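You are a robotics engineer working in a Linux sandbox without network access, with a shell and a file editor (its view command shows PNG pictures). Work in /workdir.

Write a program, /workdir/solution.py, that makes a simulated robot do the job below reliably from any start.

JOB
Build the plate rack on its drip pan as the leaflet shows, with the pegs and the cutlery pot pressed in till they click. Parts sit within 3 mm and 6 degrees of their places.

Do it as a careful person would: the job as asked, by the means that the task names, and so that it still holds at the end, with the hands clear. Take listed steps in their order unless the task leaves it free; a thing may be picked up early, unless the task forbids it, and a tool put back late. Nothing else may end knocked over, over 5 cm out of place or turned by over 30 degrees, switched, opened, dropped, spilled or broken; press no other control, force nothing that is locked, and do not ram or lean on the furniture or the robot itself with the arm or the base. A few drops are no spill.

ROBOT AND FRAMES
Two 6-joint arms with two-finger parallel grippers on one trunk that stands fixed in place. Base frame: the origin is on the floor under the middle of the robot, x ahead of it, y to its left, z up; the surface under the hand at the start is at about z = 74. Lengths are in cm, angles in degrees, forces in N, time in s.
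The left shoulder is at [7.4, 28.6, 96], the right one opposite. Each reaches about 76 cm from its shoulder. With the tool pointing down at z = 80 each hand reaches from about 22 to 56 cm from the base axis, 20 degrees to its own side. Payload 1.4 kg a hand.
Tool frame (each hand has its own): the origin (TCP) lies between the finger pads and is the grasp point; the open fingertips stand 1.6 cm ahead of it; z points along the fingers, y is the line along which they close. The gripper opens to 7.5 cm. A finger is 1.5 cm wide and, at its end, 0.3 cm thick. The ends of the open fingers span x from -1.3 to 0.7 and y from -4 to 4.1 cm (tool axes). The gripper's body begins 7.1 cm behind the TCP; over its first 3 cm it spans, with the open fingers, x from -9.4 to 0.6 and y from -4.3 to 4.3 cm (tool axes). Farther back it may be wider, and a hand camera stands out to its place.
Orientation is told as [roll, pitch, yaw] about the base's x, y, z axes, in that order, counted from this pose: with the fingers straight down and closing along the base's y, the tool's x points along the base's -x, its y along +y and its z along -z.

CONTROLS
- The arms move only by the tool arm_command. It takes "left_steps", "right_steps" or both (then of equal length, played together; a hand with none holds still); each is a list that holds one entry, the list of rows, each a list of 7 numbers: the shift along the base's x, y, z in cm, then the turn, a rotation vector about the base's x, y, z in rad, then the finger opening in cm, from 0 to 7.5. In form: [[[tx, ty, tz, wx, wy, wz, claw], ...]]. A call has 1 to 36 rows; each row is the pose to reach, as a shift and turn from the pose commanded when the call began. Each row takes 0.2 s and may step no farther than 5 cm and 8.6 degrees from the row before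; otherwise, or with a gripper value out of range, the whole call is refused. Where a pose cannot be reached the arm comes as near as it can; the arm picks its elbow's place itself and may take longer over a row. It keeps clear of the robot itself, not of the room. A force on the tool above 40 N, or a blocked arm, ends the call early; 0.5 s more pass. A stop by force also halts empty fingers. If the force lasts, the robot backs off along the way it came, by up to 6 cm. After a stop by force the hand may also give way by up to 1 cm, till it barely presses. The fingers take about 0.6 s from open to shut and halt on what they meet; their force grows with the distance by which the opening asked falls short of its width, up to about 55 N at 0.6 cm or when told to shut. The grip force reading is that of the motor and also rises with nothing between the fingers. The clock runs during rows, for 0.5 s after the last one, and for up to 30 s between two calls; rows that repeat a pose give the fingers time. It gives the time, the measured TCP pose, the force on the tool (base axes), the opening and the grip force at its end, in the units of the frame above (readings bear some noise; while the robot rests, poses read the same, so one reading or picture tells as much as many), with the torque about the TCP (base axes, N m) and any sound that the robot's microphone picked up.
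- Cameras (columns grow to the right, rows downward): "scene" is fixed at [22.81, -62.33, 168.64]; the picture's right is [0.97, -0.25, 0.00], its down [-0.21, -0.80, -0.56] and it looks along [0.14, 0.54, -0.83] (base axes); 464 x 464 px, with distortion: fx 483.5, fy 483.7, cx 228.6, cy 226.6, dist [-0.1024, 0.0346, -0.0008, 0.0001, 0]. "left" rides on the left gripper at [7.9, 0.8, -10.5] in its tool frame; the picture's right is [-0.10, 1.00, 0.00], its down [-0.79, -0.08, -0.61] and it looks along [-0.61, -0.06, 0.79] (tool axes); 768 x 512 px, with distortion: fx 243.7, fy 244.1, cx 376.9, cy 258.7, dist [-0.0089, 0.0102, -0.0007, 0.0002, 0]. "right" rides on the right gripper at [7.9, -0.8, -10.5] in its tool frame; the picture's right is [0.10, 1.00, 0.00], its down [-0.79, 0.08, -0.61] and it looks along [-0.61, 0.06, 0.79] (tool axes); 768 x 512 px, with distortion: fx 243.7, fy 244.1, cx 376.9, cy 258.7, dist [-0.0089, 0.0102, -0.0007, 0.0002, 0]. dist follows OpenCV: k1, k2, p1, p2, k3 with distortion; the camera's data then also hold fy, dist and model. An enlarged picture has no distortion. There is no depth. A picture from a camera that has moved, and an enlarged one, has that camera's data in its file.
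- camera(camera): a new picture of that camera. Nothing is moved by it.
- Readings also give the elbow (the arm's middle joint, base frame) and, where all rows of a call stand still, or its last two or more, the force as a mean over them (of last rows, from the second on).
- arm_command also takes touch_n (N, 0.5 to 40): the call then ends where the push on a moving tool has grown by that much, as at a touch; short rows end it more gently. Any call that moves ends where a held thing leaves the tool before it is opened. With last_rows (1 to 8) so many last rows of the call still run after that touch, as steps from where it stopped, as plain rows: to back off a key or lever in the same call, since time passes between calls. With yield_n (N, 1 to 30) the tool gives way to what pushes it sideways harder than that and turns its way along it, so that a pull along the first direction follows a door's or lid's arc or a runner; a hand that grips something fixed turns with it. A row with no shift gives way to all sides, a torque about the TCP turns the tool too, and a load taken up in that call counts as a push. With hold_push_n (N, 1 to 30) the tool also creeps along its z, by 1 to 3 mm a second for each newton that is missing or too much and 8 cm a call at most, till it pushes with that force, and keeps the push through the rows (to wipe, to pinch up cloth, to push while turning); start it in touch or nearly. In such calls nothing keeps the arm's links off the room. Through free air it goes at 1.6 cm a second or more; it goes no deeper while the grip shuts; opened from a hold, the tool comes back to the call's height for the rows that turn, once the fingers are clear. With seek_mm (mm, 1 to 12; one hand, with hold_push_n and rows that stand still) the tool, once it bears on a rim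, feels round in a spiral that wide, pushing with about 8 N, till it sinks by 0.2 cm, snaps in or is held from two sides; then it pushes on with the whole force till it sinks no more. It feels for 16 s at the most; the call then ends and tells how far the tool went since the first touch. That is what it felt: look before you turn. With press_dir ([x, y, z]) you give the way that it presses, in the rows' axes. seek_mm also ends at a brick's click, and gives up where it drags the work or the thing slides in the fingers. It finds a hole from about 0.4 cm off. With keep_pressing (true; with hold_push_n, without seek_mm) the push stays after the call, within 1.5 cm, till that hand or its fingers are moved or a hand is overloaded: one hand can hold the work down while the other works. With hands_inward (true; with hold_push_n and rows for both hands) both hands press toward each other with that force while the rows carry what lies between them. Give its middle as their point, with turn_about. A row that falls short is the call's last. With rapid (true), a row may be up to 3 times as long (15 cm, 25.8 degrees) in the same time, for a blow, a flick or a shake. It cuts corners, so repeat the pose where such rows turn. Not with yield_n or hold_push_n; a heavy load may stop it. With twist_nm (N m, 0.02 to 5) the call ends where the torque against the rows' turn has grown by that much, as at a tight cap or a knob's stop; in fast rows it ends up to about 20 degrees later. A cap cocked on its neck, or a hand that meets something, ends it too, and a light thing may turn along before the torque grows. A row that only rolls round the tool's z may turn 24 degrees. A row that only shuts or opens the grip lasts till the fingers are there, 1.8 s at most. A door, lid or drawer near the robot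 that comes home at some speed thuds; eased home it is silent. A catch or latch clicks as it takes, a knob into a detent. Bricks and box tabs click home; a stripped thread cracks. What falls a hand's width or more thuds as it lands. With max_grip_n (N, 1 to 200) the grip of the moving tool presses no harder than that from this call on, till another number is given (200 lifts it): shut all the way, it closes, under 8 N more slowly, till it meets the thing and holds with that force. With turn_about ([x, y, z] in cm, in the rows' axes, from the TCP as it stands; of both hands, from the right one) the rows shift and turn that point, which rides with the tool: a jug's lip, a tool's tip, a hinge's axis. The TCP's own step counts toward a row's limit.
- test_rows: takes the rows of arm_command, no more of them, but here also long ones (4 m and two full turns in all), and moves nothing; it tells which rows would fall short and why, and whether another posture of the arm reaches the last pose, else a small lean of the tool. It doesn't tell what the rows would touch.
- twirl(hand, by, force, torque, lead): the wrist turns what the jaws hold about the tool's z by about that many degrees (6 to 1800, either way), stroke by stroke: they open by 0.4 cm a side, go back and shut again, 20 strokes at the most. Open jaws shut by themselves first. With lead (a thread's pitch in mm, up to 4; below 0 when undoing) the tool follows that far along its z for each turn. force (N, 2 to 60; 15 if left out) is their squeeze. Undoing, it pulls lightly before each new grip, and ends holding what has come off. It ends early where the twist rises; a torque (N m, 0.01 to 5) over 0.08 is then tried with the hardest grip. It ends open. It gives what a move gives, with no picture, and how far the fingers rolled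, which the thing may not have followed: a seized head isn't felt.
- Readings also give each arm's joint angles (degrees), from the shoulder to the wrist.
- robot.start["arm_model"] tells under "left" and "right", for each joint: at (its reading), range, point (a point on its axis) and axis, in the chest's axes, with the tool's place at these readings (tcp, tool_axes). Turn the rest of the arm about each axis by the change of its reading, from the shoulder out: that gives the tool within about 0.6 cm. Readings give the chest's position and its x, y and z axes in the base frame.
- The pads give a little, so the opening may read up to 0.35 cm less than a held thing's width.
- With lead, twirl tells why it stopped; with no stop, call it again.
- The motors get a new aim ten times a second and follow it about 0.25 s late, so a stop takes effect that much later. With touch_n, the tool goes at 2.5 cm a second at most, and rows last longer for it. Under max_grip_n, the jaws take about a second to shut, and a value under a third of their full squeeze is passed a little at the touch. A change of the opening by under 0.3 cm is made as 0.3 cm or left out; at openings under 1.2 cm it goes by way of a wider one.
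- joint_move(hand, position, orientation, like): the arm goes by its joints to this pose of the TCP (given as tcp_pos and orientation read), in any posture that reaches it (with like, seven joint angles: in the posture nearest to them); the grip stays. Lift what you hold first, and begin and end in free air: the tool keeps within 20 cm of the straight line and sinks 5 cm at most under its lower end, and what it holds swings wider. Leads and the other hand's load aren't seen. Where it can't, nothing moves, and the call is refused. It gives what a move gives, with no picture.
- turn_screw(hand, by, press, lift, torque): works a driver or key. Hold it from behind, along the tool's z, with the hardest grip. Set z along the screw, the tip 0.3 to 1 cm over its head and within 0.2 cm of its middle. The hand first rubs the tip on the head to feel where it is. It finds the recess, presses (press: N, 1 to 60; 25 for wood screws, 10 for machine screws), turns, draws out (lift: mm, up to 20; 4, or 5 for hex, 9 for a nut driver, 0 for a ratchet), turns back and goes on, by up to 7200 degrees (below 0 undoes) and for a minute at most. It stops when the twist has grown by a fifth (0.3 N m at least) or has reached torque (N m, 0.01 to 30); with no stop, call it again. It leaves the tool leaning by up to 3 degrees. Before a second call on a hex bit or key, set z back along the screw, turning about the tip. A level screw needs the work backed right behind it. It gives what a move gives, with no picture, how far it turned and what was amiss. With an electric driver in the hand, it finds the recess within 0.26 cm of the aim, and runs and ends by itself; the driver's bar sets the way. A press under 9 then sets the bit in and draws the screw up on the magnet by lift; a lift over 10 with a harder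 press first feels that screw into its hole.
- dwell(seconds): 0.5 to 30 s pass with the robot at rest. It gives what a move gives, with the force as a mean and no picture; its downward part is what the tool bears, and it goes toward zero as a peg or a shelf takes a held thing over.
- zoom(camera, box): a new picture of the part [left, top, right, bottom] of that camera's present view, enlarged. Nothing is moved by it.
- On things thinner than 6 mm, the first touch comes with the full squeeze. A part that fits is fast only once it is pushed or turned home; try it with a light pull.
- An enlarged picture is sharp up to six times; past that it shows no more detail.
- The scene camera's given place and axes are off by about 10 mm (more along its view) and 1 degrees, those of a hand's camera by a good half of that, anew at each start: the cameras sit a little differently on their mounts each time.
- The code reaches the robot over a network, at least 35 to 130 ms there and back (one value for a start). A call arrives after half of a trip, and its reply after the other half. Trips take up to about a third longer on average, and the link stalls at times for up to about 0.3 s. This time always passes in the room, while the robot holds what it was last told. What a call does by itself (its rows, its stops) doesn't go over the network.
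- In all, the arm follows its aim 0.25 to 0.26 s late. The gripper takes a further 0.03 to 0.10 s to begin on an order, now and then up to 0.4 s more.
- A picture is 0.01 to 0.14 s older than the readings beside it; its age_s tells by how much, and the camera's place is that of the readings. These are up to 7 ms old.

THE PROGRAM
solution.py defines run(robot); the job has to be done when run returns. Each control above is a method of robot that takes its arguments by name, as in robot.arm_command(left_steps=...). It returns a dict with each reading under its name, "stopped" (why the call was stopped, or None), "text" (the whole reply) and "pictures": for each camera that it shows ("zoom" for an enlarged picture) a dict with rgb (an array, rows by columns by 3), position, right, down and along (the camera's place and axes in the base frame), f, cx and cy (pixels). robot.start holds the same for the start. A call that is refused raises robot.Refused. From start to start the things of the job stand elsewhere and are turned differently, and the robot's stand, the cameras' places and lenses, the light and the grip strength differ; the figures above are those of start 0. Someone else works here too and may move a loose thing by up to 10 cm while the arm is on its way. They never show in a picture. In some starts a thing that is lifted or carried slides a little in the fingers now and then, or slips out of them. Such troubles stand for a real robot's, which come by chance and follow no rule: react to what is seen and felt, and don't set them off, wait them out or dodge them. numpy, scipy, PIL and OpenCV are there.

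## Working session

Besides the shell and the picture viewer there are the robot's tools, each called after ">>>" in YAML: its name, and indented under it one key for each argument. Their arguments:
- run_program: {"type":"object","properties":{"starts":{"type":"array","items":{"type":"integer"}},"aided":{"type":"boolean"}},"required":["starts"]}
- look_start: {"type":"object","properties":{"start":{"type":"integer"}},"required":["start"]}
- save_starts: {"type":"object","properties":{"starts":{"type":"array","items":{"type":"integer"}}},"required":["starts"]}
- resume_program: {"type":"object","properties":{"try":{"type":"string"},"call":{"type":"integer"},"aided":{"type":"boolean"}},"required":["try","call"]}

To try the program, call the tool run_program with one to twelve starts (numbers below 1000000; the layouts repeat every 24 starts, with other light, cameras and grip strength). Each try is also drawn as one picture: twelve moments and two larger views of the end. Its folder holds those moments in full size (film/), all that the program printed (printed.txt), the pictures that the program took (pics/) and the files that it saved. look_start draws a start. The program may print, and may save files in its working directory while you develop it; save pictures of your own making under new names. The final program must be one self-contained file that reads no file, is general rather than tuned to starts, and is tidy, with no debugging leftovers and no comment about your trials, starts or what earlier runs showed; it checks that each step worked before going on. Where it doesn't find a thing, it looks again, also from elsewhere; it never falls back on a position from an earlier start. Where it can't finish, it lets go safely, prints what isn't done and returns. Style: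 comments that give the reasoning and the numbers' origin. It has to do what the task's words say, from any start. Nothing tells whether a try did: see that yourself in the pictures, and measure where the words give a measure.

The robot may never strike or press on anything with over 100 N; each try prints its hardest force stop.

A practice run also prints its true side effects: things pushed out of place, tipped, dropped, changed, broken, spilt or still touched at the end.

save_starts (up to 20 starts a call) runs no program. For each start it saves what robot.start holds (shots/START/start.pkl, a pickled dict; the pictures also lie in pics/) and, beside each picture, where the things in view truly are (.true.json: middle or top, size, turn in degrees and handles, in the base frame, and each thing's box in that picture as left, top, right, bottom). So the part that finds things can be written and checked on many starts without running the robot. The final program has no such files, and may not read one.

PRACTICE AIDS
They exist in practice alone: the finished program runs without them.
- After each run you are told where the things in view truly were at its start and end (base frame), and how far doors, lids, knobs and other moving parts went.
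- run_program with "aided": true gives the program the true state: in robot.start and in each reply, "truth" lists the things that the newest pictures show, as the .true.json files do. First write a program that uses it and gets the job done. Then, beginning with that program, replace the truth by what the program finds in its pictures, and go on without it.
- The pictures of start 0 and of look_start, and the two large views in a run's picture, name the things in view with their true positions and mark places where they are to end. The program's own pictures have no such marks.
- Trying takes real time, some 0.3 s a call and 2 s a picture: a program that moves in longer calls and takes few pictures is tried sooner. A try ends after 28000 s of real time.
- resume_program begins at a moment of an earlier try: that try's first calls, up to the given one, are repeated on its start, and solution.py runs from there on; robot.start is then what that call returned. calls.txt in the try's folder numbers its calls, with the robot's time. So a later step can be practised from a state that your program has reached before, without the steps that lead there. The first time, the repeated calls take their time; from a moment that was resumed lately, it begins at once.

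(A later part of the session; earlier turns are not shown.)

```bash
cd /workdir; cat > tmp/lay.py <<'EOF'
import json,glob,pickle,sys
for s in map(int,sys.argv[1:]):
    st=pickle.load(open(f'shots/{s}/start.pkl','rb'))
    seen={}
    for f in glob.glob(f'shots/{s}/pics/*.true.json'):
        for t in json.load(open(f))['things']:
            seen[(t['name'],tuple(t['centre']))]=t
    print('---',s,st['left_tcp_pos'],st['right_tcp_pos'],st['chest position'],st['pictures']['scene']['position'], st['left_orientation'], st['right_orientation'])
    pegs=[]
    for k,t in sorted(seen.items()):
        if 'peg' in t['name']: pegs.append((t['name'][0],t['centre'][:2],t['tilt'])); continue
        print('  ',t['name'],t['centre'],t['size'],t['yaw'],t['tilt'],t['foot_top_z'],{a:b for a,b in t.items() if a not in('name','centre','size','yaw','tilt','foot_top_z','box')})
    print('  ',len(pegs),pegs[0],pegs[-1])
EOF
python3 tmp/lay.py 0 1 2 3 4 5 6 7 8 9 10 11
```

```text
--- 0 [26.78, 5.25, 98.9] [21.87, -50.71, 95.52] [-0.02, -0.0, 96.01] [ 22.81 -62.33 168.64] [-0.4, 0.0, -0.3] [-0.5, 0.0, -0.3]
   drip pan [32.4, 5.2, 74.7] [31.6, 22.2, 1.4] 178.0 0 [74.0, 75.4] {}
   green rail [36.8, 51.5, 75.4] [28.0, 2.8, 1.8] -152.0 3 [74.0, 76.7] {}
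   plain rail [35.0, 32.8, 75.7] [28.0, 2.8, 1.8] 0.0 0 [74.8, 76.6] {}
   plain rail [35.0, 38.4, 75.7] [28.0, 2.8, 1.8] 0.0 0 [74.8, 76.6] {}
   rack foot [31.0, 22.2, 76.6] [2.4, 19.0, 3.7] -90.0 0 [74.8, 78.5] {}
   rack foot [31.0, 27.4, 76.6] [2.4, 19.0, 3.7] -90.0 0 [74.8, 78.5] {}
   10 ('l', [41.3, -40.0], 0) ('s', [35.0, -22.0], 0)
--- 1 [31.29, 12.0, 98.51] [33.17, -51.89, 95.37] [-0.0, -0.01, 96.0] [ -40.29 -110.4   203.76] [0.2, -0.3, -0.2] [-0.6, 0.0, -0.3]
   drip pan [36.7, 11.6, 74.7] [31.6, 22.2, 1.4] -90.0 0 [74.0, 75.4] {}
   green rail [43.5, 59.8, 75.4] [28.0, 2.8, 1.8] 16.0 6 [74.0, 76.8] {}
   plain rail [41.7, 49.1, 75.7] [28.0, 2.8, 1.8] 1.0 0 [74.8, 76.6] {}
   plain rail [41.8, 43.5, 75.7] [28.0, 2.8, 1.8] 1.0 0 [74.8, 76.6] {}
   rack foot [38.0, 38.0, 76.6] [2.4, 19.0, 3.7] -89.0 0 [74.8, 78.5] {}
   rack foot [38.1, 32.8, 76.6] [2.4, 19.0, 3.7] -89.0 0 [74.8, 78.5] {}
   10 ('l', [47.3, -10.4], 0) ('s', [41.2, -16.5], 0)
--- 2 [31.29, 11.98, 95.41] [32.0, -53.16, 95.41] [0.01, -0.01, 95.99] [ 17.28 -56.37 176.75] [0.1, -0.3, -0.2] [-0.6, 0.0, -0.3]
   drip pan [45.2, 10.7, 74.7] [31.6, 22.2, 1.4] -90.0 0 [74.0, 75.4] {}
   green rail [37.6, 63.9, 74.9] [28.0, 2.8, 1.8] -23.0 0 [74.0, 75.8] {}
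   plain rail [44.0, 42.2, 75.7] [28.0, 2.8, 1.8] 2.0 0 [74.8, 76.6] {}
   plain rail [44.4, 49.5, 75.7] [28.0, 2.8, 1.8] 172.0 0 [74.8, 76.6] {}
   rack foot [30.8, 31.2, 76.6] [2.4, 19.0, 3.7] 92.0 0 [74.8, 78.5] {}
   rack foot [35.1, 36.4, 76.6] [2.4, 19.0, 3.7] -87.0 0 [74.8, 78.5] {}
   10 ('l', [46.3, -32.3], 0) ('s', [41.2, -13.9], 0)
--- 3 [32.55, 7.97, 95.52] [23.72, -48.77, 102.64] [0.0, -0.02, 95.99] [ -2.31  96.63 115.86] [0.1, -0.4, -0.2] [-0.6, 0.0, -0.4]
   drip pan [44.7, 2.4, 74.7] [31.6, 22.2, 1.4] -170.0 0 [74.0, 75.4] {}
   green rail [57.3, 58.1, 74.9] [28.0, 2.8, 1.8] 167.0 0 [74.0, 75.8] {}
   plain rail [44.4, 38.0, 75.7] [28.0, 2.8, 1.8] 0.0 0 [74.8, 76.6] {}
   plain rail [44.4, 43.6, 75.7] [28.0, 2.8, 1.8] 0.0 0 [74.8, 76.6] {}
   rack foot [39.2, 23.3, 76.3] [2.4, 19.0, 3.7] 83.0 12 [74.0, 78.6] {}
   rack foot [40.4, 32.6, 76.6] [2.4, 19.0, 3.7] -90.0 0 [74.8, 78.5] {}
   10 ('l', [51.3, -35.0], 0) ('s', [45.0, -17.0], 0)
--- 4 [33.84, 24.71, 99.2] [28.21, -43.13, 95.23] [-0.0, -0.02, 96.0] [-15.4  113.13 172.01] [0.2, -0.2, -0.2] [-0.3, 0.3, -0.3]
   drip pan [44.7, 15.4, 74.7] [31.6, 22.2, 1.4] -85.0 0 [74.0, 75.4] {}
   green rail [41.2, 56.8, 75.7] [28.0, 2.8, 1.8] 22.0 0 [74.8, 76.6] {}
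   plain rail [37.9, 46.9, 75.7] [28.0, 2.8, 1.8] 1.0 0 [74.8, 76.6] {}
   plain rail [47.8, 70.3, 74.9] [28.0, 2.8, 1.8] -2.0 0 [74.0, 75.8] {}
   rack foot [33.9, 41.5, 76.6] [2.4, 19.0, 3.7] -89.0 0 [74.8, 78.5] {}
   rack foot [34.0, 36.3, 76.6] [2.4, 19.0, 3.7] -89.0 0 [74.8, 78.5] {}
   10 ('l', [46.8, -7.9], 0) ('s', [41.0, -14.4], 0)
--- 5 [32.28, 8.61, 95.47] [23.81, -48.7, 100.46] [-0.01, 0.0, 96.01] [-10.63  20.3  215.03] [-0.5, -0.1, -0.3] [-0.4, 0.1, -0.2]
   drip pan [36.5, 6.0, 74.7] [31.6, 22.2, 1.4] -90.0 0 [74.0, 75.4] {}
   green rail [33.4, 48.8, 75.7] [28.0, 2.8, 1.8] -1.0 0 [74.8, 76.6] {}
   plain rail [33.2, 37.6, 75.7] [28.0, 2.8, 1.8] -1.0 0 [74.8, 76.6] {}
   plain rail [33.3, 43.2, 75.7] [28.0, 2.8, 1.8] -1.0 0 [74.8, 76.6] {}
   rack foot [19.0, 9.9, 75.8] [2.4, 19.0, 3.7] 162.0 0 [74.0, 77.7] {}
   rack foot [29.1, 32.3, 76.6] [2.4, 19.0, 3.7] -91.0 0 [74.8, 78.5] {}
   10 ('l', [41.1, -28.4], 0) ('s', [34.8, -16.5], 0)
--- 6 [27.35, 43.97, 98.79] [24.47, -47.95, 98.47] [0.0, -0.02, 96.03] [ 20.74 -58.19 167.42] [0.2, 0.2, 0.2] [-0.5, 0.0, -0.3]
   drip pan [49.1, 6.5, 74.7] [31.6, 22.2, 1.4] -98.0 0 [74.0, 75.4] {}
   green rail [49.7, 54.5, 74.9] [28.0, 2.8, 1.8] 179.0 0 [74.0, 75.8] {}
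   plain rail [50.0, 37.8, 75.7] [28.0, 2.8, 1.8] 0.0 0 [74.8, 76.6] {}
   plain rail [50.0, 43.4, 75.7] [28.0, 2.8, 1.8] 0.0 0 [74.8, 76.6] {}
   rack foot [46.0, 27.2, 76.6] [2.4, 19.0, 3.7] -90.0 0 [74.8, 78.5] {}
   rack foot [46.0, 32.4, 76.6] [2.4, 19.0, 3.7] -90.0 0 [74.8, 78.5] {}
   10 ('l', [57.5, -17.1], 0) ('s', [51.4, -23.3], 0)
--- 7 [35.09, 48.83, 95.45] [24.16, -48.93, 97.52] [0.0, -0.0, 95.97] [ 26.78 -73.14 156.42] [0.5, -0.1, 0.3] [-0.6, 0.0, -0.4]
   drip pan [49.8, 4.6, 74.7] [31.6, 22.2, 1.4] -7.0 0 [74.0, 75.4] {}
   green rail [50.0, 49.0, 75.7] [28.0, 2.8, 1.8] 0.0 0 [74.8, 76.6] {}
   plain rail [50.0, 43.4, 75.7] [28.0, 2.8, 1.8] 0.0 0 [74.8, 76.6] {}
   plain rail [55.7, 36.4, 75.7] [28.0, 2.8, 1.8] 174.0 0 [74.8, 76.6] {}
   rack foot [42.5, 22.8, 76.2] [2.4, 19.0, 3.7] -85.0 28 [74.0, 78.4] {}
   rack foot [47.2, 56.4, 75.8] [2.4, 19.0, 3.7] 70.0 0 [74.0, 77.7] {}
   10 ('l', [57.6, -36.6], 0) ('s', [51.5, -18.5], 0)
--- 8 [29.32, 15.94, 100.87] [25.95, -46.07, 100.79] [-0.0, 0.02, 95.99] [  3.26 146.82 185.48] [-0.3, 0.1, -0.1] [-0.5, 0.0, -0.2]
   drip pan [50.5, 11.5, 74.7] [31.6, 22.2, 1.4] -90.0 0 [74.0, 75.4] {}
   green rail [49.4, 54.1, 75.7] [28.0, 2.8, 1.8] 0.0 0 [74.8, 76.6] {}
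   plain rail [49.4, 42.9, 75.7] [28.0, 2.8, 1.8] 0.0 0 [74.8, 76.6] {}
   plain rail [49.4, 48.5, 75.7] [28.0, 2.8, 1.8] 0.0 0 [74.8, 76.6] {}
   rack foot [45.4, 32.3, 76.6] [2.4, 19.0, 3.7] -90.0 0 [74.8, 78.5] {}
   rack foot [45.4, 37.5, 76.6] [2.4, 19.0, 3.7] -90.0 0 [74.8, 78.5] {}
   10 ('l', [57.0, -30.1], 0) ('s', [51.0, -12.0], 0)
--- 9 [34.86, 18.47, 95.52] [27.4, -44.77, 95.35] [0.0, 0.01, 95.98] [-11.55  85.13 141.28] [0.3, 0.2, -0.3] [-0.4, 0.1, -0.2]
   drip pan [42.7, 13.4, 74.7] [31.6, 22.2, 1.4] -12.0 0 [74.0, 75.4] {}
   green rail [50.6, 66.3, 75.4] [28.0, 2.8, 1.8] 0.0 11 [74.0, 76.9] {}
   plain rail [43.9, 52.2, 75.7] [28.0, 2.8, 1.8] -5.0 0 [74.8, 76.6] {}
   plain rail [44.4, 57.8, 75.7] [28.0, 2.8, 1.8] -5.0 0 [74.8, 76.6] {}
   rack foot [38.9, 42.1, 76.6] [2.4, 19.0, 3.7] -95.0 0 [74.8, 78.5] {}
   rack foot [50.9, 33.0, 75.8] [2.4, 19.0, 3.7] -96.0 0 [74.0, 77.7] {}
   10 ('l', [51.6, -26.8], 0) ('s', [46.0, -8.6], 0)
--- 10 [27.39, 1.5, 95.42] [19.38, -52.45, 98.79] [-0.0, -0.01, 96.0] [ -3.83 -34.02 217.74] [-0.1, -0.4, -0.3] [-0.4, 0.2, -0.2]
   drip pan [41.3, -4.3, 74.7] [31.6, 22.2, 1.4] -93.0 0 [74.0, 75.4] {}
   green rail [43.6, 47.3, 75.4] [28.0, 2.8, 1.8] -26.0 3 [74.0, 76.7] {}
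   plain rail [40.7, 34.1, 75.7] [28.0, 2.8, 1.8] 3.0 0 [74.8, 76.6] {}
   plain rail [41.0, 28.5, 75.7] [28.0, 2.8, 1.8] 3.0 0 [74.8, 76.6] {}
   rack foot [37.2, 22.9, 76.6] [2.4, 19.0, 3.7] -87.0 0 [74.8, 78.5] {}
   rack foot [37.4, 17.7, 76.6] [2.4, 19.0, 3.7] -87.0 0 [74.8, 78.5] {}
   10 ('l', [47.2, -46.7], 0) ('s', [41.2, -28.7], 0)
--- 11 [25.71, 9.2, 101.83] [25.82, -46.83, 95.4] [0.01, -0.0, 95.99] [ 24.54 -63.93 161.3 ] [-0.5, 0.0, -0.2] [-0.4, 0.4, -0.3]
   drip pan [48.7, 10.0, 74.7] [31.6, 22.2, 1.4] -90.0 0 [74.0, 75.4] {}
   green rail [45.0, 54.0, 75.7] [28.0, 2.8, 1.8] 0.0 0 [74.8, 76.6] {}
   plain rail [49.1, 38.1, 75.7] [28.0, 2.8, 1.8] 3.0 0 [74.8, 76.6] {}
   plain rail [56.5, 46.7, 75.7] [28.0, 2.8, 1.8] -168.0 0 [74.8, 76.6] {}
   rack foot [41.0, 32.2, 76.6] [2.4, 19.0, 3.7] -90.0 0 [74.8, 78.5] {}
   rack foot [58.5, 63.0, 75.8] [2.4, 19.0, 3.7] -95.0 0 [74.0, 77.7] {}
   10 ('l', [51.3, -30.0], 0) ('s', [45.0, -12.0], 0)
```

```bash
cd /workdir; cat > solution.py <<'EOF'
import numpy as np, pickle, json, os, time, sys
def show(tag,r,t0):
    print('=====',tag,'real',round(time.time()-t0,2)); print(r['text']); print([k for k in r if k not in('text',)], list(r.get('pictures',{})))
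def run(robot):
    print(os.getcwd(), os.path.exists('/workdir/shots'), sys.version, os.cpu_count())
    import cv2, scipy; print(cv2.__version__, scipy.__version__, np.__version__)
    print([a for a in dir(robot) if not a.startswith('_')])
    t0=time.time(); r=robot.arm_command(left_steps=[[[0,i*3,0,0,0,0,7.5] for i in range(1,11)]]); show('move',r,t0)
    t0=time.time(); r=robot.camera(camera='left'); show('cam',r,t0)
    t0=time.time(); r=robot.zoom(camera='left',box=[256,60,512,230]); show('zoom',r,t0)
    t0=time.time(); r=robot.dwell(seconds=1); show('dwell',r,t0)
    t0=time.time(); r=robot.test_rows(left_steps=[[[40,0,0,0,0,0,7.5]]]); show('test',r,t0)
    t0=time.time(); r=robot.arm_command(left_steps=[[[0,0,0,0,0,0,0]]]); show('shut',r,t0)
    t0=time.time(); r=robot.camera(camera='left'); show('cam',r,t0)
    for d in (0.1,0.1,0.1,0.1,0.1,0.1,-0.1,-0.1,-0.1,-0.1,-0.1,-0.1):
        t0=time.time(); r=robot.arm_command(left_steps=[[[d,d,0,0,0,0,0]]]); print(d,r['left_tcp_pos'],r['left_orientation'],r['left_joint angles'],r['left_ft_force'],round(time.time()-t0,2))
    t0=time.time(); r=robot.joint_move(hand='right',position=[30,-30,100],orientation=[0,0,0]); show('jm',r,t0)
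    t0=time.time(); r=robot.camera(camera='right'); show('cam',r,t0)
    t0=time.time(); r=robot.zoom(camera='right',box=[256,60,512,230]); show('zoom',r,t0)
EOF
```

```text
(no output)
```

>>> run_program:
  starts: [0]

```text
start 0: the program ran to its end; ended at 17 s after 22 calls; force stops 0; side effects: none; picture: runs/004_start0/film.png
truly, at the start (base frame, cm): drip pan middle [32.4, 5.2, 74.7], turned 178.0 degrees; rack foot middle [31.0, 22.2, 76.6], turned -90.0 degrees; rack foot middle [31.0, 27.4, 76.6], turned -90.0 degrees; plain rail middle [35.0, 32.8, 75.7], turned 0.0 degrees; plain rail middle [35.0, 38.4, 75.7], turned 0.0 degrees; green rail middle [36.8, 51.5, 75.4], turned -152.0 degrees; long peg middle [47.5, -22.0, 80.7], turned -90.0 degrees; long peg middle [47.5, -28.0, 80.7], turned -90.0 degrees; long peg middle [47.5, -34.0, 80.7], turned -90.0 degrees; long peg middle [47.5, -40.0, 80.7], turned -90.0 degrees; long peg middle [41.3, -22.0, 80.7], turned -90.0 degrees; long peg middle [41.3, -28.0, 80.7], turned -90.0 degrees; long peg middle [41.3, -34.0, 80.7], turned -90.0 degrees; long peg middle [41.3, -40.0, 80.7], turned -90.0 degrees; short peg middle [35.0, -22.0, 78.7], turned -90.0 degrees; short peg middle [35.0, -28.0, 78.7], turned -90.0 degrees
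truly, at the end (base frame, cm): drip pan middle [32.4, 5.2, 74.7], turned 178.0 degrees; rack foot middle [31.0, 22.2, 76.6], turned -90.0 degrees; rack foot middle [31.0, 27.4, 76.6], turned -90.0 degrees; plain rail middle [35.0, 32.8, 75.7], turned 0.0 degrees; plain rail middle [35.0, 38.4, 75.7], turned 0.0 degrees; green rail middle [36.8, 51.5, 75.4], turned -152.0 degrees; long peg middle [47.5, -22.0, 80.7], turned -90.0 degrees; long peg middle [47.5, -28.0, 80.7], turned -90.0 degrees; long peg middle [47.5, -34.0, 80.7], turned -90.0 degrees; long peg middle [47.5, -40.0, 80.7], turned -90.0 degrees; long peg middle [41.3, -22.0, 80.7], turned -90.0 degrees; long peg middle [41.3, -28.0, 80.7], turned -90.0 degrees; long peg middle [41.3, -34.0, 80.7], turned -90.0 degrees; long peg middle [41.3, -40.0, 80.7], turned -90.0 degrees; short peg middle [35.0, -22.0, 78.7], turned -90.0 degrees; short peg middle [35.0, -28.0, 78.7], turned -90.0 degrees
0.79
0.1 [26.84, 35.36, 98.83] [-0.2, -0.1, 0.1] [-12.2, -3.1, 0.0, 105.7, 77.3, 89.8, -12.0] [-1.6, -0.2, -0.8] 0.76
0.1 [26.98, 35.49, 98.81] [-0.2, -0.1, 0.2] [-12.3, -2.8, 0.0, 105.4, 77.3, 89.8, -12.2] [-1.9, -1.1, -1.1] 0.74
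0.1 [27.14, 35.63, 98.91] [-0.2, -0.2, 0.1] [-12.6, -2.5, 0.0, 104.9, 77.4, 89.8, -12.5] [-2.8, -0.8, -2.1] 0.75
0.1 [27.21, 35.7, 98.91] [-0.2, -0.2, 0.2] [-12.7, -2.3, 0.0, 104.7, 77.4, 89.8, -12.5] [-1.7, -1.2, -1.1] 0.74
0.1 [27.32, 35.78, 98.9] [-0.2, -0.2, 0.2] [-12.8, -2.0, 0.0, 104.4, 77.4, 89.8, -12.6] [-2.0, -1.7, -1.2] 0.71
-0.1 [27.32, 35.78, 98.91] [-0.2, -0.2, 0.2] [-12.8, -2.0, 0.0, 104.5, 77.4, 89.8, -12.6] [0.1, -0.9, 0.0] 0.75
-0.1 [27.23, 35.69, 98.91] [-0.2, -0.2, 0.1] [-12.7, -2.2, 0.0, 104.7, 77.4, 89.8, -12.6] [2.4, 0.2, 0.4] 1.4
-0.1 [27.16, 35.6, 98.92] [-0.2, -0.2, 0.0] [-12.5, -2.4, 0.0, 104.9, 77.4, 89.8, -12.6] [2.3, 0.4, 0.5] 0.74
-0.1 [27.05, 35.54, 98.9] [-0.2, -0.2, -0.2] [-12.4, -2.7, 0.0, 105.2, 77.4, 89.8, -12.6] [1.1, 1.8, 0.5] 0.72
-0.1 [26.95, 35.47, 98.9] [-0.2, -0.2, -0.3] [-12.3, -3.0, 0.0, 105.4, 77.4, 89.8, -12.5] [2.3, 1.5, 1.3] 0.75
-0.1 [26.84, 35.4, 98.88] [-0.2, -0.2, -0.3] [-12.2, -3.2, 0.0, 105.7, 77.4, 89.8, -12.5] [1.8, 0.8, 1.3] 0.76
===== jm real 1.29
t: 16.9
left_tcp_pos: [26.83, 35.4, 98.88]
left_orientation: [-0.2, -0.2, -0.3]
left_ft_force: [1.1, 1.3, 1.0]
left_torque: [0.02, -0.01, 0.0]
left_grip_width: 0.0
left_gripper_force: 41.2
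left_joint angles: [-12.2, -3.2, 0.0, 105.7, 77.4, 89.8, -12.5]
left_elbow: [6.51, 30.1, 122.4]
right_tcp_pos: [30.12, -29.97, 99.98]
right_orientation: [0.1, -0.3, 0.2]
right_ft_force: [-2.6, -0.9, -1.7]
right_torque: [0.02, -0.06, 0.01]
right_grip_width: 7.5
right_gripper_force: 0.0
right_joint angles: [0.1, 2.6, 0.0, 97.4, 79.7, 89.9, -0.1]
right_elbow: [9.2, -30.0, 122.41]
chest position: [-0.02, 0.01, 96.01]
chest axes: [[1.0, 0.0, 0.0], [0.0, 1.0, 0.0], [0.0, 0.0, 1.0]]
['stopped', 't', 'left_tcp_pos', 'left_orientation', 'left_ft_force', 'left_torque', 'left_grip_width', 'left_gripper_force', 'left_joint angles', 'left_elbow', 'right_tcp_pos', 'right_orientation', 'right_ft_force', 'right_torque', 'right_grip_width', 'right_gripper_force', 'right_joint angles', 'right_elbow', 'chest position', 'chest axes', 'pictures'] []
===== cam real 1.89
taken
['stopped', 'taken', 'pictures'] ['right']
===== zoom real 1.08
3.00 times; it has an f, cx and cy of its own
['stopped', '3.00 times; it has an f, cx and cy of its own', 'pictures'] ['zoom']
```

```bash
cd /workdir; grep -v -E "^(right_|chest|left_(torque|elbow))" runs/004_start0/printed.txt | cut -c1-400 | head -70; ls runs/004_start0/pics; cat runs/004_start0/calls.txt | head -8
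```

```text
/workdir/runs/004_start0 True 3.13.15 (main, Aug  5 2026, 12:25:43) [GCC 15.3.0] 2
4.12.0 1.16.1 2.3.5
['Refused', 'start']
===== move real 2.72
t: 2.7
left_tcp_pos: [26.71, 35.27, 98.84]
left_orientation: [0.0, 0.1, 0.1]
left_ft_force: [-1.6, -0.8, -0.4]
left_grip_width: 7.5
left_gripper_force: 0.1
left_joint angles: [-11.8, -3.3, 0.0, 105.9, 77.5, 90.0, -11.8]
left joints allow a turn about the tool's z of: [110.0, -140.0]
['stopped', 't', 'left_tcp_pos', 'left_orientation', 'left_ft_force', 'left_torque', 'left_grip_width', 'left_gripper_force', 'left_joint angles', 'left_elbow', 'right_tcp_pos', 'right_orientation', 'right_ft_force', 'right_torque', 'right_grip_width', 'right_gripper_force', 'right_joint angles', 'right_elbow', "left joints allow a turn about the tool's z of", 'chest position', 'chest axes', 'pict
===== cam real 2.44
taken
['stopped', 'taken', 'pictures'] ['left']
===== zoom real 1.19
3.00 times; it has an f, cx and cy of its own
['stopped', '3.00 times; it has an f, cx and cy of its own', 'pictures'] ['zoom']
===== dwell real 1.27
t: 4.5
left_tcp_pos: [26.7, 35.31, 98.85]
left_orientation: [0.0, 0.1, 0.0]
left_ft_force: [-1.1, -0.1, -1.2]
left_mean force: [-0.23, -0.29, -0.1]
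left_grip_width: 7.5
left_gripper_force: 0.1
left_joint angles: [-11.9, -3.3, 0.0, 105.9, 77.4, 90.0, -11.9]
['stopped', 't', 'left_tcp_pos', 'left_orientation', 'left_ft_force', 'left_mean force', 'left_torque', 'left_grip_width', 'left_gripper_force', 'left_joint angles', 'left_elbow', 'right_tcp_pos', 'right_orientation', 'right_ft_force', 'right_mean force', 'right_torque', 'right_grip_width', 'right_gripper_force', 'right_joint angles', 'right_elbow', 'chest position', 'chest axes', 'pictures'] []
===== test real 0.28
left hand would fall short: row 1 (row 1: joint 4 at its end (1 is at the shoulder); short by 23.7 cm and 0.0 degrees; no clear posture reaches the last pose from here)
['stopped', 'left hand would fall short', 'pictures'] []
===== shut real 1.06
t: 5.8
left_tcp_pos: [26.67, 35.23, 98.81]
left_orientation: [-0.2, 0.0, -0.1]
left_ft_force: [1.9, 0.0, 0.7]
left_mean force: [0.74, -0.05, 0.47]
left_grip_width: 0.0
left_gripper_force: 41.6
left_joint angles: [-11.9, -3.5, 0.0, 106.1, 77.3, 89.8, -12.0]
left joints allow a turn about the tool's z of: [110.0, -140.0]
['stopped', 't', 'left_tcp_pos', 'left_orientation', 'left_ft_force', 'left_mean force', 'left_torque', 'left_grip_width', 'left_gripper_force', 'left_joint angles', 'left_elbow', 'right_tcp_pos', 'right_orientation', 'right_ft_force', 'right_mean force', 'right_torque', 'right_grip_width', 'right_gripper_force', 'right_joint angles', 'right_elbow', "left joints allow a turn about the tool's z of"
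===== cam real 1.8
taken
['stopped', 'taken', 'pictures'] ['left']
0.1 [26.76, 35.28, 98.87] [-0.2, -0.2, 0.0] [-12.0, -3.4, 0.0, 105.9, 77.3, 89.8, -12.0] [-1.8, -0.3, -1.7] 0.79
0.1 [26.84, 35.36, 98.83] [-0.2, -0.1, 0.1] [-12.2, -3.1, 0.0, 105.7, 77.3, 89.8, -12.0] [-1.6, -0.2, -0.8] 0.76
0.1 [26.98, 35.49, 98.81] [-0.2, -0.1, 0.2] [-12.3, -2.8, 0.0, 105.4, 77.3, 89.8, -12.2] [-1.9, -1.1, -1.1] 0.74
0.1 [27.14, 35.63, 98.91] [-0.2, -0.2, 0.1] [-12.6, -2.5, 0.0, 104.9, 77.4, 89.8, -12.5] [-2.8, -0.8, -2.1] 0.75
0.1 [27.21, 35.7, 98.91] [-0.2, -0.2, 0.2] [-12.7, -2.3, 0.0, 104.7, 77.4, 89.8, -12.5] [-1.7, -1.2, -1.1] 0.74
0.1 [27.32, 35.78, 98.9] [-0.2, -0.2, 0.2] [-12.8, -2.0, 0.0, 104.4, 77.4, 89.8, -12.6] [-2.0, -1.7, -1.2] 0.71
-0.1 [27.32, 35.78, 98.91] [-0.2, -0.2, 0.2] [-12.8, -2.0, 0.0, 104.5, 77.4, 89.8, -12.6] [0.1, -0.9, 0.0] 0.75
-0.1 [27.23, 35.69, 98.91] [-0.2, -0.2, 0.1] [-12.7, -2.2, 0.0, 104.7, 77.4, 89.8, -12.6] [2.4, 0.2, 0.4] 1.4
-0.1 [27.16, 35.6, 98.92] [-0.2, -0.2, 0.0] [-12.5, -2.4, 0.0, 104.9, 77.4, 89.8, -12.6] [2.3, 0.4, 0.5] 0.74
-0.1 [27.05, 35.54, 98.9] [-0.2, -0.2, -0.2] [-12.4, -2.7, 0.0, 105.2, 77.4, 89.8, -12.6] [1.1, 1.8, 0.5] 0.72
-0.1 [26.95, 35.47, 98.9] [-0.2, -0.2, -0.3] [-12.3, -3.0, 0.0, 105.4, 77.4, 89.8, -12.5] [2.3, 1.5, 1.3] 0.75
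-0.1 [26.84, 35.4, 98.88] [-0.2, -0.2, -0.3] [-12.2, -3.2, 0.0, 105.7, 77.4, 89.8, -12.5] [1.8, 0.8, 1.3] 0.76
===== jm real 1.29
t: 16.9
left_tcp_pos: [26.83, 35.4, 98.88]
left_orientation: [-0.2, -0.2, -0.3]
left_ft_force: [1.1, 1.3, 1.0]
left_grip_width: 0.0
left_gripper_force: 41.2
left_joint angles: [-12.2, -3.2, 0.0, 105.7, 77.4, 89.8, -12.5]
['stopped', 't', 'left_tcp_pos', 'left_orientation', 'left_ft_force', 'left_torque', 'left_grip_width', 'left_gripper_force', 'left_joint angles', 'left_elbow', 'right_tcp_pos', 'right_orientation', 'right_ft_force', 'right_torque', 'right_grip_width', 'right_gripper_force', 'right_joint angles', 'right_elbow', 'chest position', 'chest axes', 'pictures'] []
===== cam real 1.89
taken
['stopped', 'taken', 'pictures'] ['right']
000_left.json
000_left.png
000_right.json
000_right.png
000_scene.json
000_scene.png
002_left.json
002_left.png
003_zoom.json
003_zoom.png
008_left.json
008_left.png
024_right.json
024_right.png
025_zoom.json
025_zoom.png
1 2.7 s arm_command
2 2.8 s camera
3 2.9 s zoom
4 4.5 s dwell
5 4.6 s test_rows
6 5.8 s arm_command
7 5.9 s camera
8 6.7 s arm_command
```

View /workdir/runs/004_start0/pics/008_left.png

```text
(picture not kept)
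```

View /workdir/runs/004_start0/pics/003_zoom.png

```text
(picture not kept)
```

View /workdir/runs/004_start0/pics/024_right.png

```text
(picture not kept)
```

View /workdir/runs/004_start0/pics/025_zoom.png

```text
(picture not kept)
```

```bash
mkdir -p /workdir/dev && cd /workdir && cat > dev/base.py <<'EOF'
"""dev helpers (first exploration)"""
import numpy as np, pickle, time, math
from scipy.spatial.transform import Rotation as Rot
DOWN=np.diag([-1.,1,-1])
def rpy2R(o): return Rot.from_euler('xyz',o,degrees=True).as_matrix()@DOWN
def R2rpy(R): return Rot.from_matrix(R@DOWN).as_euler('xyz',degrees=True)
def tool(yaw,lean): return Rot.from_euler('yz',[-lean,yaw],degrees=True).as_matrix()@DOWN
class Arm:
    def __init__(s,robot,side,log):
        s.r=robot;s.side=side;s.log=log
        s.last=robot.start
        s.p=np.array(robot.start[side+'_tcp_pos']);s.R=rpy2R(robot.start[side+'_orientation']);s.g=robot.start[side+'_grip_width']
    def meas(s): return np.array(s.last[s.side+'_tcp_pos']),rpy2R(s.last[s.side+'_orientation'])
    def go(s,p=None,R=None,g=None,step=3.,astep=7.,hold=0,**kw):
        p=s.p if p is None else np.array(p,float);R=s.R if R is None else R;g=s.g if g is None else g
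        d=p-s.p;w=Rot.from_matrix(R@s.R.T).as_rotvec()
        n=max(1,math.ceil(np.linalg.norm(d)/step),math.ceil(np.degrees(np.linalg.norm(w))/astep))
        if n>34:
            s.go(s.p+d/2,Rot.from_rotvec(w/2).as_matrix()@s.R,g,step,astep,**kw);return s.go(p,R,g,step,astep,hold,**kw)
        rows=[[*map(float,d*i/n),*map(float,w*i/n),float(g)] for i in range(1,n+1)]
        rows+=[rows[-1]]*hold
        s.last=s.r.arm_command(**{s.side+'_steps':[rows]},**kw)
        s.p,s.R,s.g=p,R,g
        if s.last['stopped']: print('STOP',s.last['stopped'])
        return s.last
    def shot(s,box=None,tag=''):
        r=s.r.camera(camera=s.side) if box is None else s.r.zoom(camera=s.side,box=[int(b) for b in box])
        pic=list(r['pictures'].values())[0]
        s.log.append(dict(side=s.side,pic=pic,read={k:v for k,v in s.last.items() if k not in('pictures','text')},tag=tag,box=box,cmd=(s.p,s.R)))
        return pic
    def look(s,pt,size,pic,tag=''):
        d=np.array(pt)-pic['position'];z=d@pic['along'];u=pic['cx']+pic['f']*(d@pic['right'])/z;v=pic['cy']+pic['f']*(d@pic['down'])/z
        h=max(43,size*pic['f']/z/2)
        u=np.clip(u,1.5*h,768-1.5*h);v=np.clip(v,h,512-h)
        return s.shot([u-1.5*h,v-h,u+1.5*h,v+h],tag)
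EOF
cat > solution.py <<'EOF'
import sys; sys.path.insert(0,'/workdir/dev')
from base import *
def run(robot):
    log=[];t0=time.time()
    L=Arm(robot,'left',log);R=Arm(robot,'right',log)
    print(time.ctime())
    T={}
    for t in robot.start['truth']: T.setdefault(t['name'],[]).append(t)
    pan=np.array(T['drip pan'][0]['centre'])
    # pan, close
    L.go(pan+[0,0,22],tool(0,0),7.5)
    p=L.shot(tag='pan'); L.look(pan,26,p,'pan')
    yaw=np.radians(T['drip pan'][0]['yaw']);ex=np.array([np.cos(yaw),np.sin(yaw),0]);ey=np.array([-ex[1],ex[0],0])
    for a,b in((1,1),(-1,1),(1,-1),(-1,-1)):
        c=pan+ex*12.5*a+ey*8*b
        L.look(c,9,p,'pancorner')
    for name in('rack foot','plain rail','green rail'):
        c=np.array(T[name][0]['centre'])
        L.go([c[0]+2,c[1],94],tool(0,-10))
        p=L.shot(tag=name); L.look(c,30,p,name); L.look(c,10,p,name)
        L.go([c[0]+2,c[1]-3,90],tool(90,0))
        p=L.shot(tag=name); L.look(c,20,p,name); L.look(c,8,p,name)
    c=np.array(T['short peg'][0]['centre'])
    R.go([c[0]-3,c[1]-6,96],tool(0,15),7.5)
    p=R.shot(tag='pegs');R.look(c+[5,-6,0],22,p,'pegs');R.look(c,10,p,'pegs')
    pickle.dump(log,open('log.pkl','wb'))
    print(time.ctime(),time.time()-t0)
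EOF
```

```text
(no output)
```

>>> run_program:
  starts: [1,5]
  aided: true

```text
start 1: the program ran to its end; ended at 25 s after 35 calls; force stops 0; side effects: none; picture: runs/005_start1/film.png
truly, at the start (base frame, cm): drip pan middle [36.7, 11.6, 74.7], turned -90.0 degrees; rack foot middle [38.1, 32.8, 76.6], turned -89.0 degrees; rack foot middle [38.0, 38.0, 76.6], turned -89.0 degrees; plain rail middle [41.8, 43.5, 75.7], turned 1.0 degrees; plain rail middle [41.7, 49.1, 75.7], turned 1.0 degrees; green rail middle [43.5, 59.8, 75.4], turned 16.0 degrees; long peg middle [53.5, -10.2, 80.7], turned -89.0 degrees; long peg middle [53.6, -16.2, 80.7], turned -89.0 degrees; long peg middle [53.8, -22.2, 80.7], turned -89.0 degrees; long peg middle [53.9, -28.2, 80.7], turned -89.0 degrees; long peg middle [47.3, -10.4, 80.7], turned -89.0 degrees; long peg middle [47.5, -16.4, 80.7], turned -89.0 degrees; long peg middle [47.6, -22.4, 80.7], turned -89.0 degrees; long peg middle [47.7, -28.4, 80.7], turned -89.0 degrees; short peg middle [41.0, -10.5, 78.7], turned -89.0 degrees; short peg middle [41.2, -16.5, 78.7], turned -89.0 degrees
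truly, at the end (base frame, cm): drip pan middle [36.7, 11.6, 74.7], turned -90.0 degrees; rack foot middle [38.1, 32.8, 76.6], turned -89.0 degrees; rack foot middle [38.0, 38.0, 76.6], turned -89.0 degrees; plain rail middle [41.8, 43.5, 75.7], turned 1.0 degrees; plain rail middle [41.7, 49.1, 75.7], turned 1.0 degrees; green rail middle [43.5, 59.8, 75.4], turned 16.0 degrees; long peg middle [53.5, -10.2, 80.7], turned -89.0 degrees; long peg middle [53.6, -16.2, 80.7], turned -89.0 degrees; long peg middle [53.8, -22.2, 80.7], turned -89.0 degrees; long peg middle [53.9, -28.2, 80.7], turned -89.0 degrees; long peg middle [47.3, -10.4, 80.7], turned -89.0 degrees; long peg middle [47.5, -16.4, 80.7], turned -89.0 degrees; long peg middle [47.6, -22.4, 80.7], turned -89.0 degrees; long peg middle [47.7, -28.4, 80.7], turned -89.0 degrees; short peg middle [41.0, -10.5, 78.7], turned -89.0 degrees; short peg middle [41.2, -16.5, 78.7], turned -89.0 degrees
Fri Dec 25 11:01:39 2026
Fri Dec 25 11:02:35 2026 56.06192898750305

start 5: the program ran to its end; ended at 24 s after 35 calls; force stops 0; side effects: none; picture: runs/005_start5/film.png
truly, at the start (base frame, cm): drip pan middle [36.5, 6.0, 74.7], turned -90.0 degrees; rack foot middle [19.0, 9.9, 75.8], turned 162.0 degrees; rack foot middle [29.1, 32.3, 76.6], turned -91.0 degrees; plain rail middle [33.2, 37.6, 75.7], turned -1.0 degrees; plain rail middle [33.3, 43.2, 75.7], turned -1.0 degrees; green rail middle [33.4, 48.8, 75.7], turned -1.0 degrees; long peg middle [47.3, -16.4, 80.7], turned -90.0 degrees; long peg middle [47.3, -22.4, 80.7], turned -90.0 degrees; long peg middle [47.3, -28.4, 80.7], turned -90.0 degrees; long peg middle [47.4, -34.4, 80.7], turned -90.0 degrees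; long peg middle [41.1, -16.4, 80.7], turned -90.0 degrees; long peg middle [41.1, -22.4, 80.7], turned -90.0 degrees; long peg middle [41.1, -28.4, 80.7], turned -90.0 degrees; long peg middle [41.2, -34.4, 80.7], turned -90.0 degrees; short peg middle [34.8, -16.5, 78.7], turned -90.0 degrees; short peg middle [34.8, -22.5, 78.7], turned -90.0 degrees
truly, at the end (base frame, cm): drip pan middle [36.5, 6.0, 74.7], turned -90.0 degrees; rack foot middle [19.0, 9.9, 75.8], turned 162.0 degrees; rack foot middle [29.1, 32.3, 76.6], turned -91.0 degrees; plain rail middle [33.2, 37.6, 75.7], turned -1.0 degrees; plain rail middle [33.3, 43.2, 75.7], turned -1.0 degrees; green rail middle [33.4, 48.8, 75.7], turned -1.0 degrees; long peg middle [47.3, -16.4, 80.7], turned -90.0 degrees; long peg middle [47.3, -22.4, 80.7], turned -90.0 degrees; long peg middle [47.3, -28.4, 80.7], turned -90.0 degrees; long peg middle [47.4, -34.4, 80.7], turned -90.0 degrees; long peg middle [41.1, -16.4, 80.7], turned -90.0 degrees; long peg middle [41.1, -22.4, 80.7], turned -90.0 degrees; long peg middle [41.1, -28.4, 80.7], turned -90.0 degrees; long peg middle [41.2, -34.4, 80.7], turned -90.0 degrees; short peg middle [34.8, -16.5, 78.7], turned -90.0 degrees; short peg middle [34.8, -22.5, 78.7], turned -90.0 degrees
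Fri Dec 25 11:01:38 2026
Fri Dec 25 11:02:31 2026 53.38880228996277
```

```bash
cd /workdir; cat > dev/mont.py <<'EOF'
import sys,pickle,numpy as np,cv2
def mont(ims,out,cols=2,scale=1.0,labels=None):
    ims=[cv2.resize(i,None,fx=scale,fy=scale,interpolation=cv2.INTER_AREA) if scale!=1 else i.copy() for i in ims]
    h=max(i.shape[0] for i in ims);w=max(i.shape[1] for i in ims)
    rows=(len(ims)+cols-1)//cols
    M=np.zeros((rows*h,cols*w,3),np.uint8)
    for k,i in enumerate(ims):
        i=np.ascontiguousarray(i if i.ndim==3 else np.dstack([i]*3))
        if labels is not None: cv2.putText(i,str(labels[k]),(4,16),0,0.55,(255,0,255),2)
        M[k//cols*h:k//cols*h+i.shape[0],k%cols*w:k%cols*w+i.shape[1]]=i
    cv2.imwrite(out,M[:,:,::-1])
if __name__=='__main__':
    log=pickle.load(open(sys.argv[1],'rb'));idx=eval(sys.argv[2])
    mont([log[i]['pic']['rgb'] for i in idx],'/workdir/tmp/a.png',int(sys.argv[3]) if len(sys.argv)>3 else 2,float(sys.argv[4]) if len(sys.argv)>4 else 1,list(idx))
EOF
python3 dev/mont.py runs/005_start1/log.pkl "range(6)" 2
```

```text
(no output)
```

View /workdir/tmp/a.png

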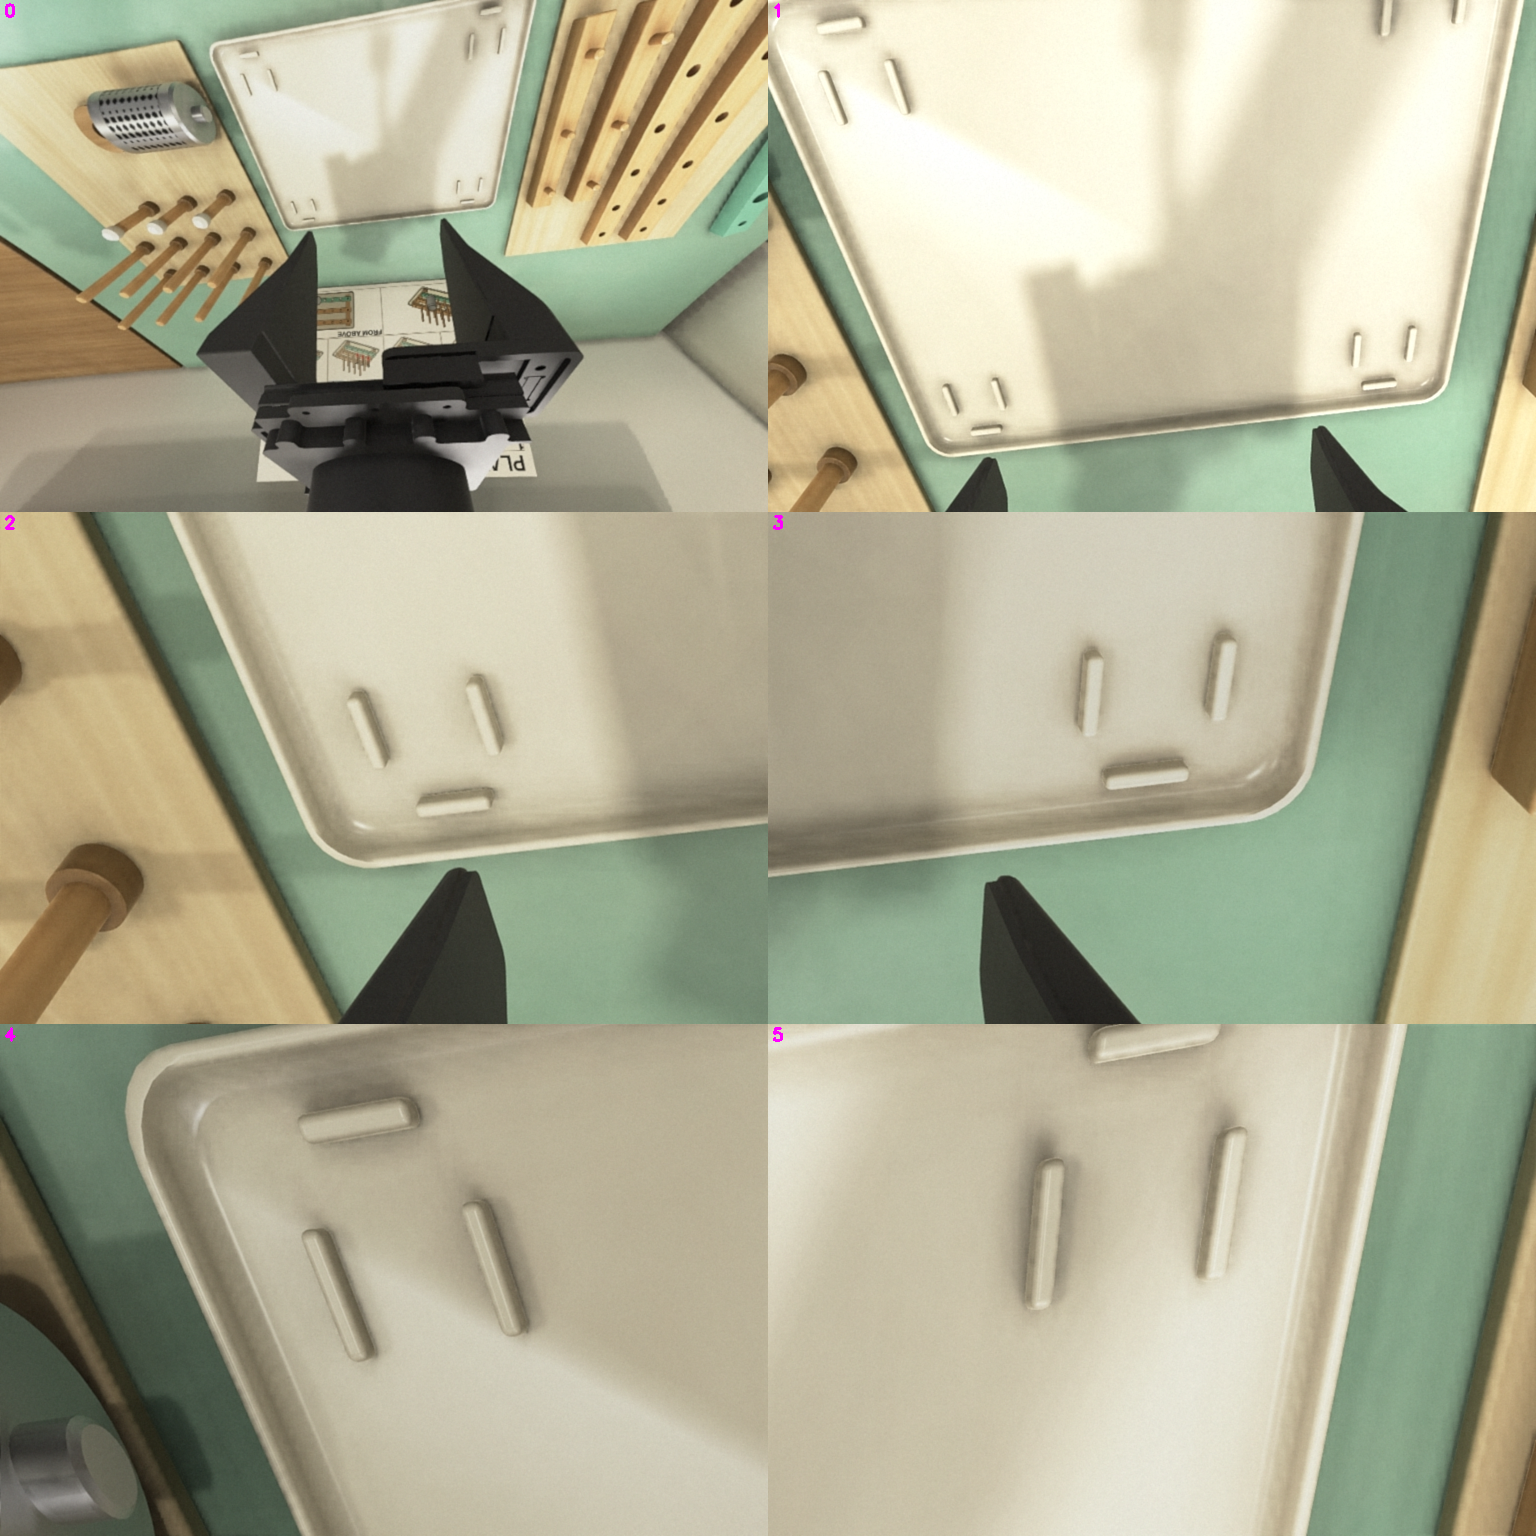

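```bash
cd /workdir; python3 dev/mont.py runs/005_start1/log.pkl "[7,8,10,11,13,14,16,17,19,22,25,26]" 3 0.75
```

```text
(no output)
```

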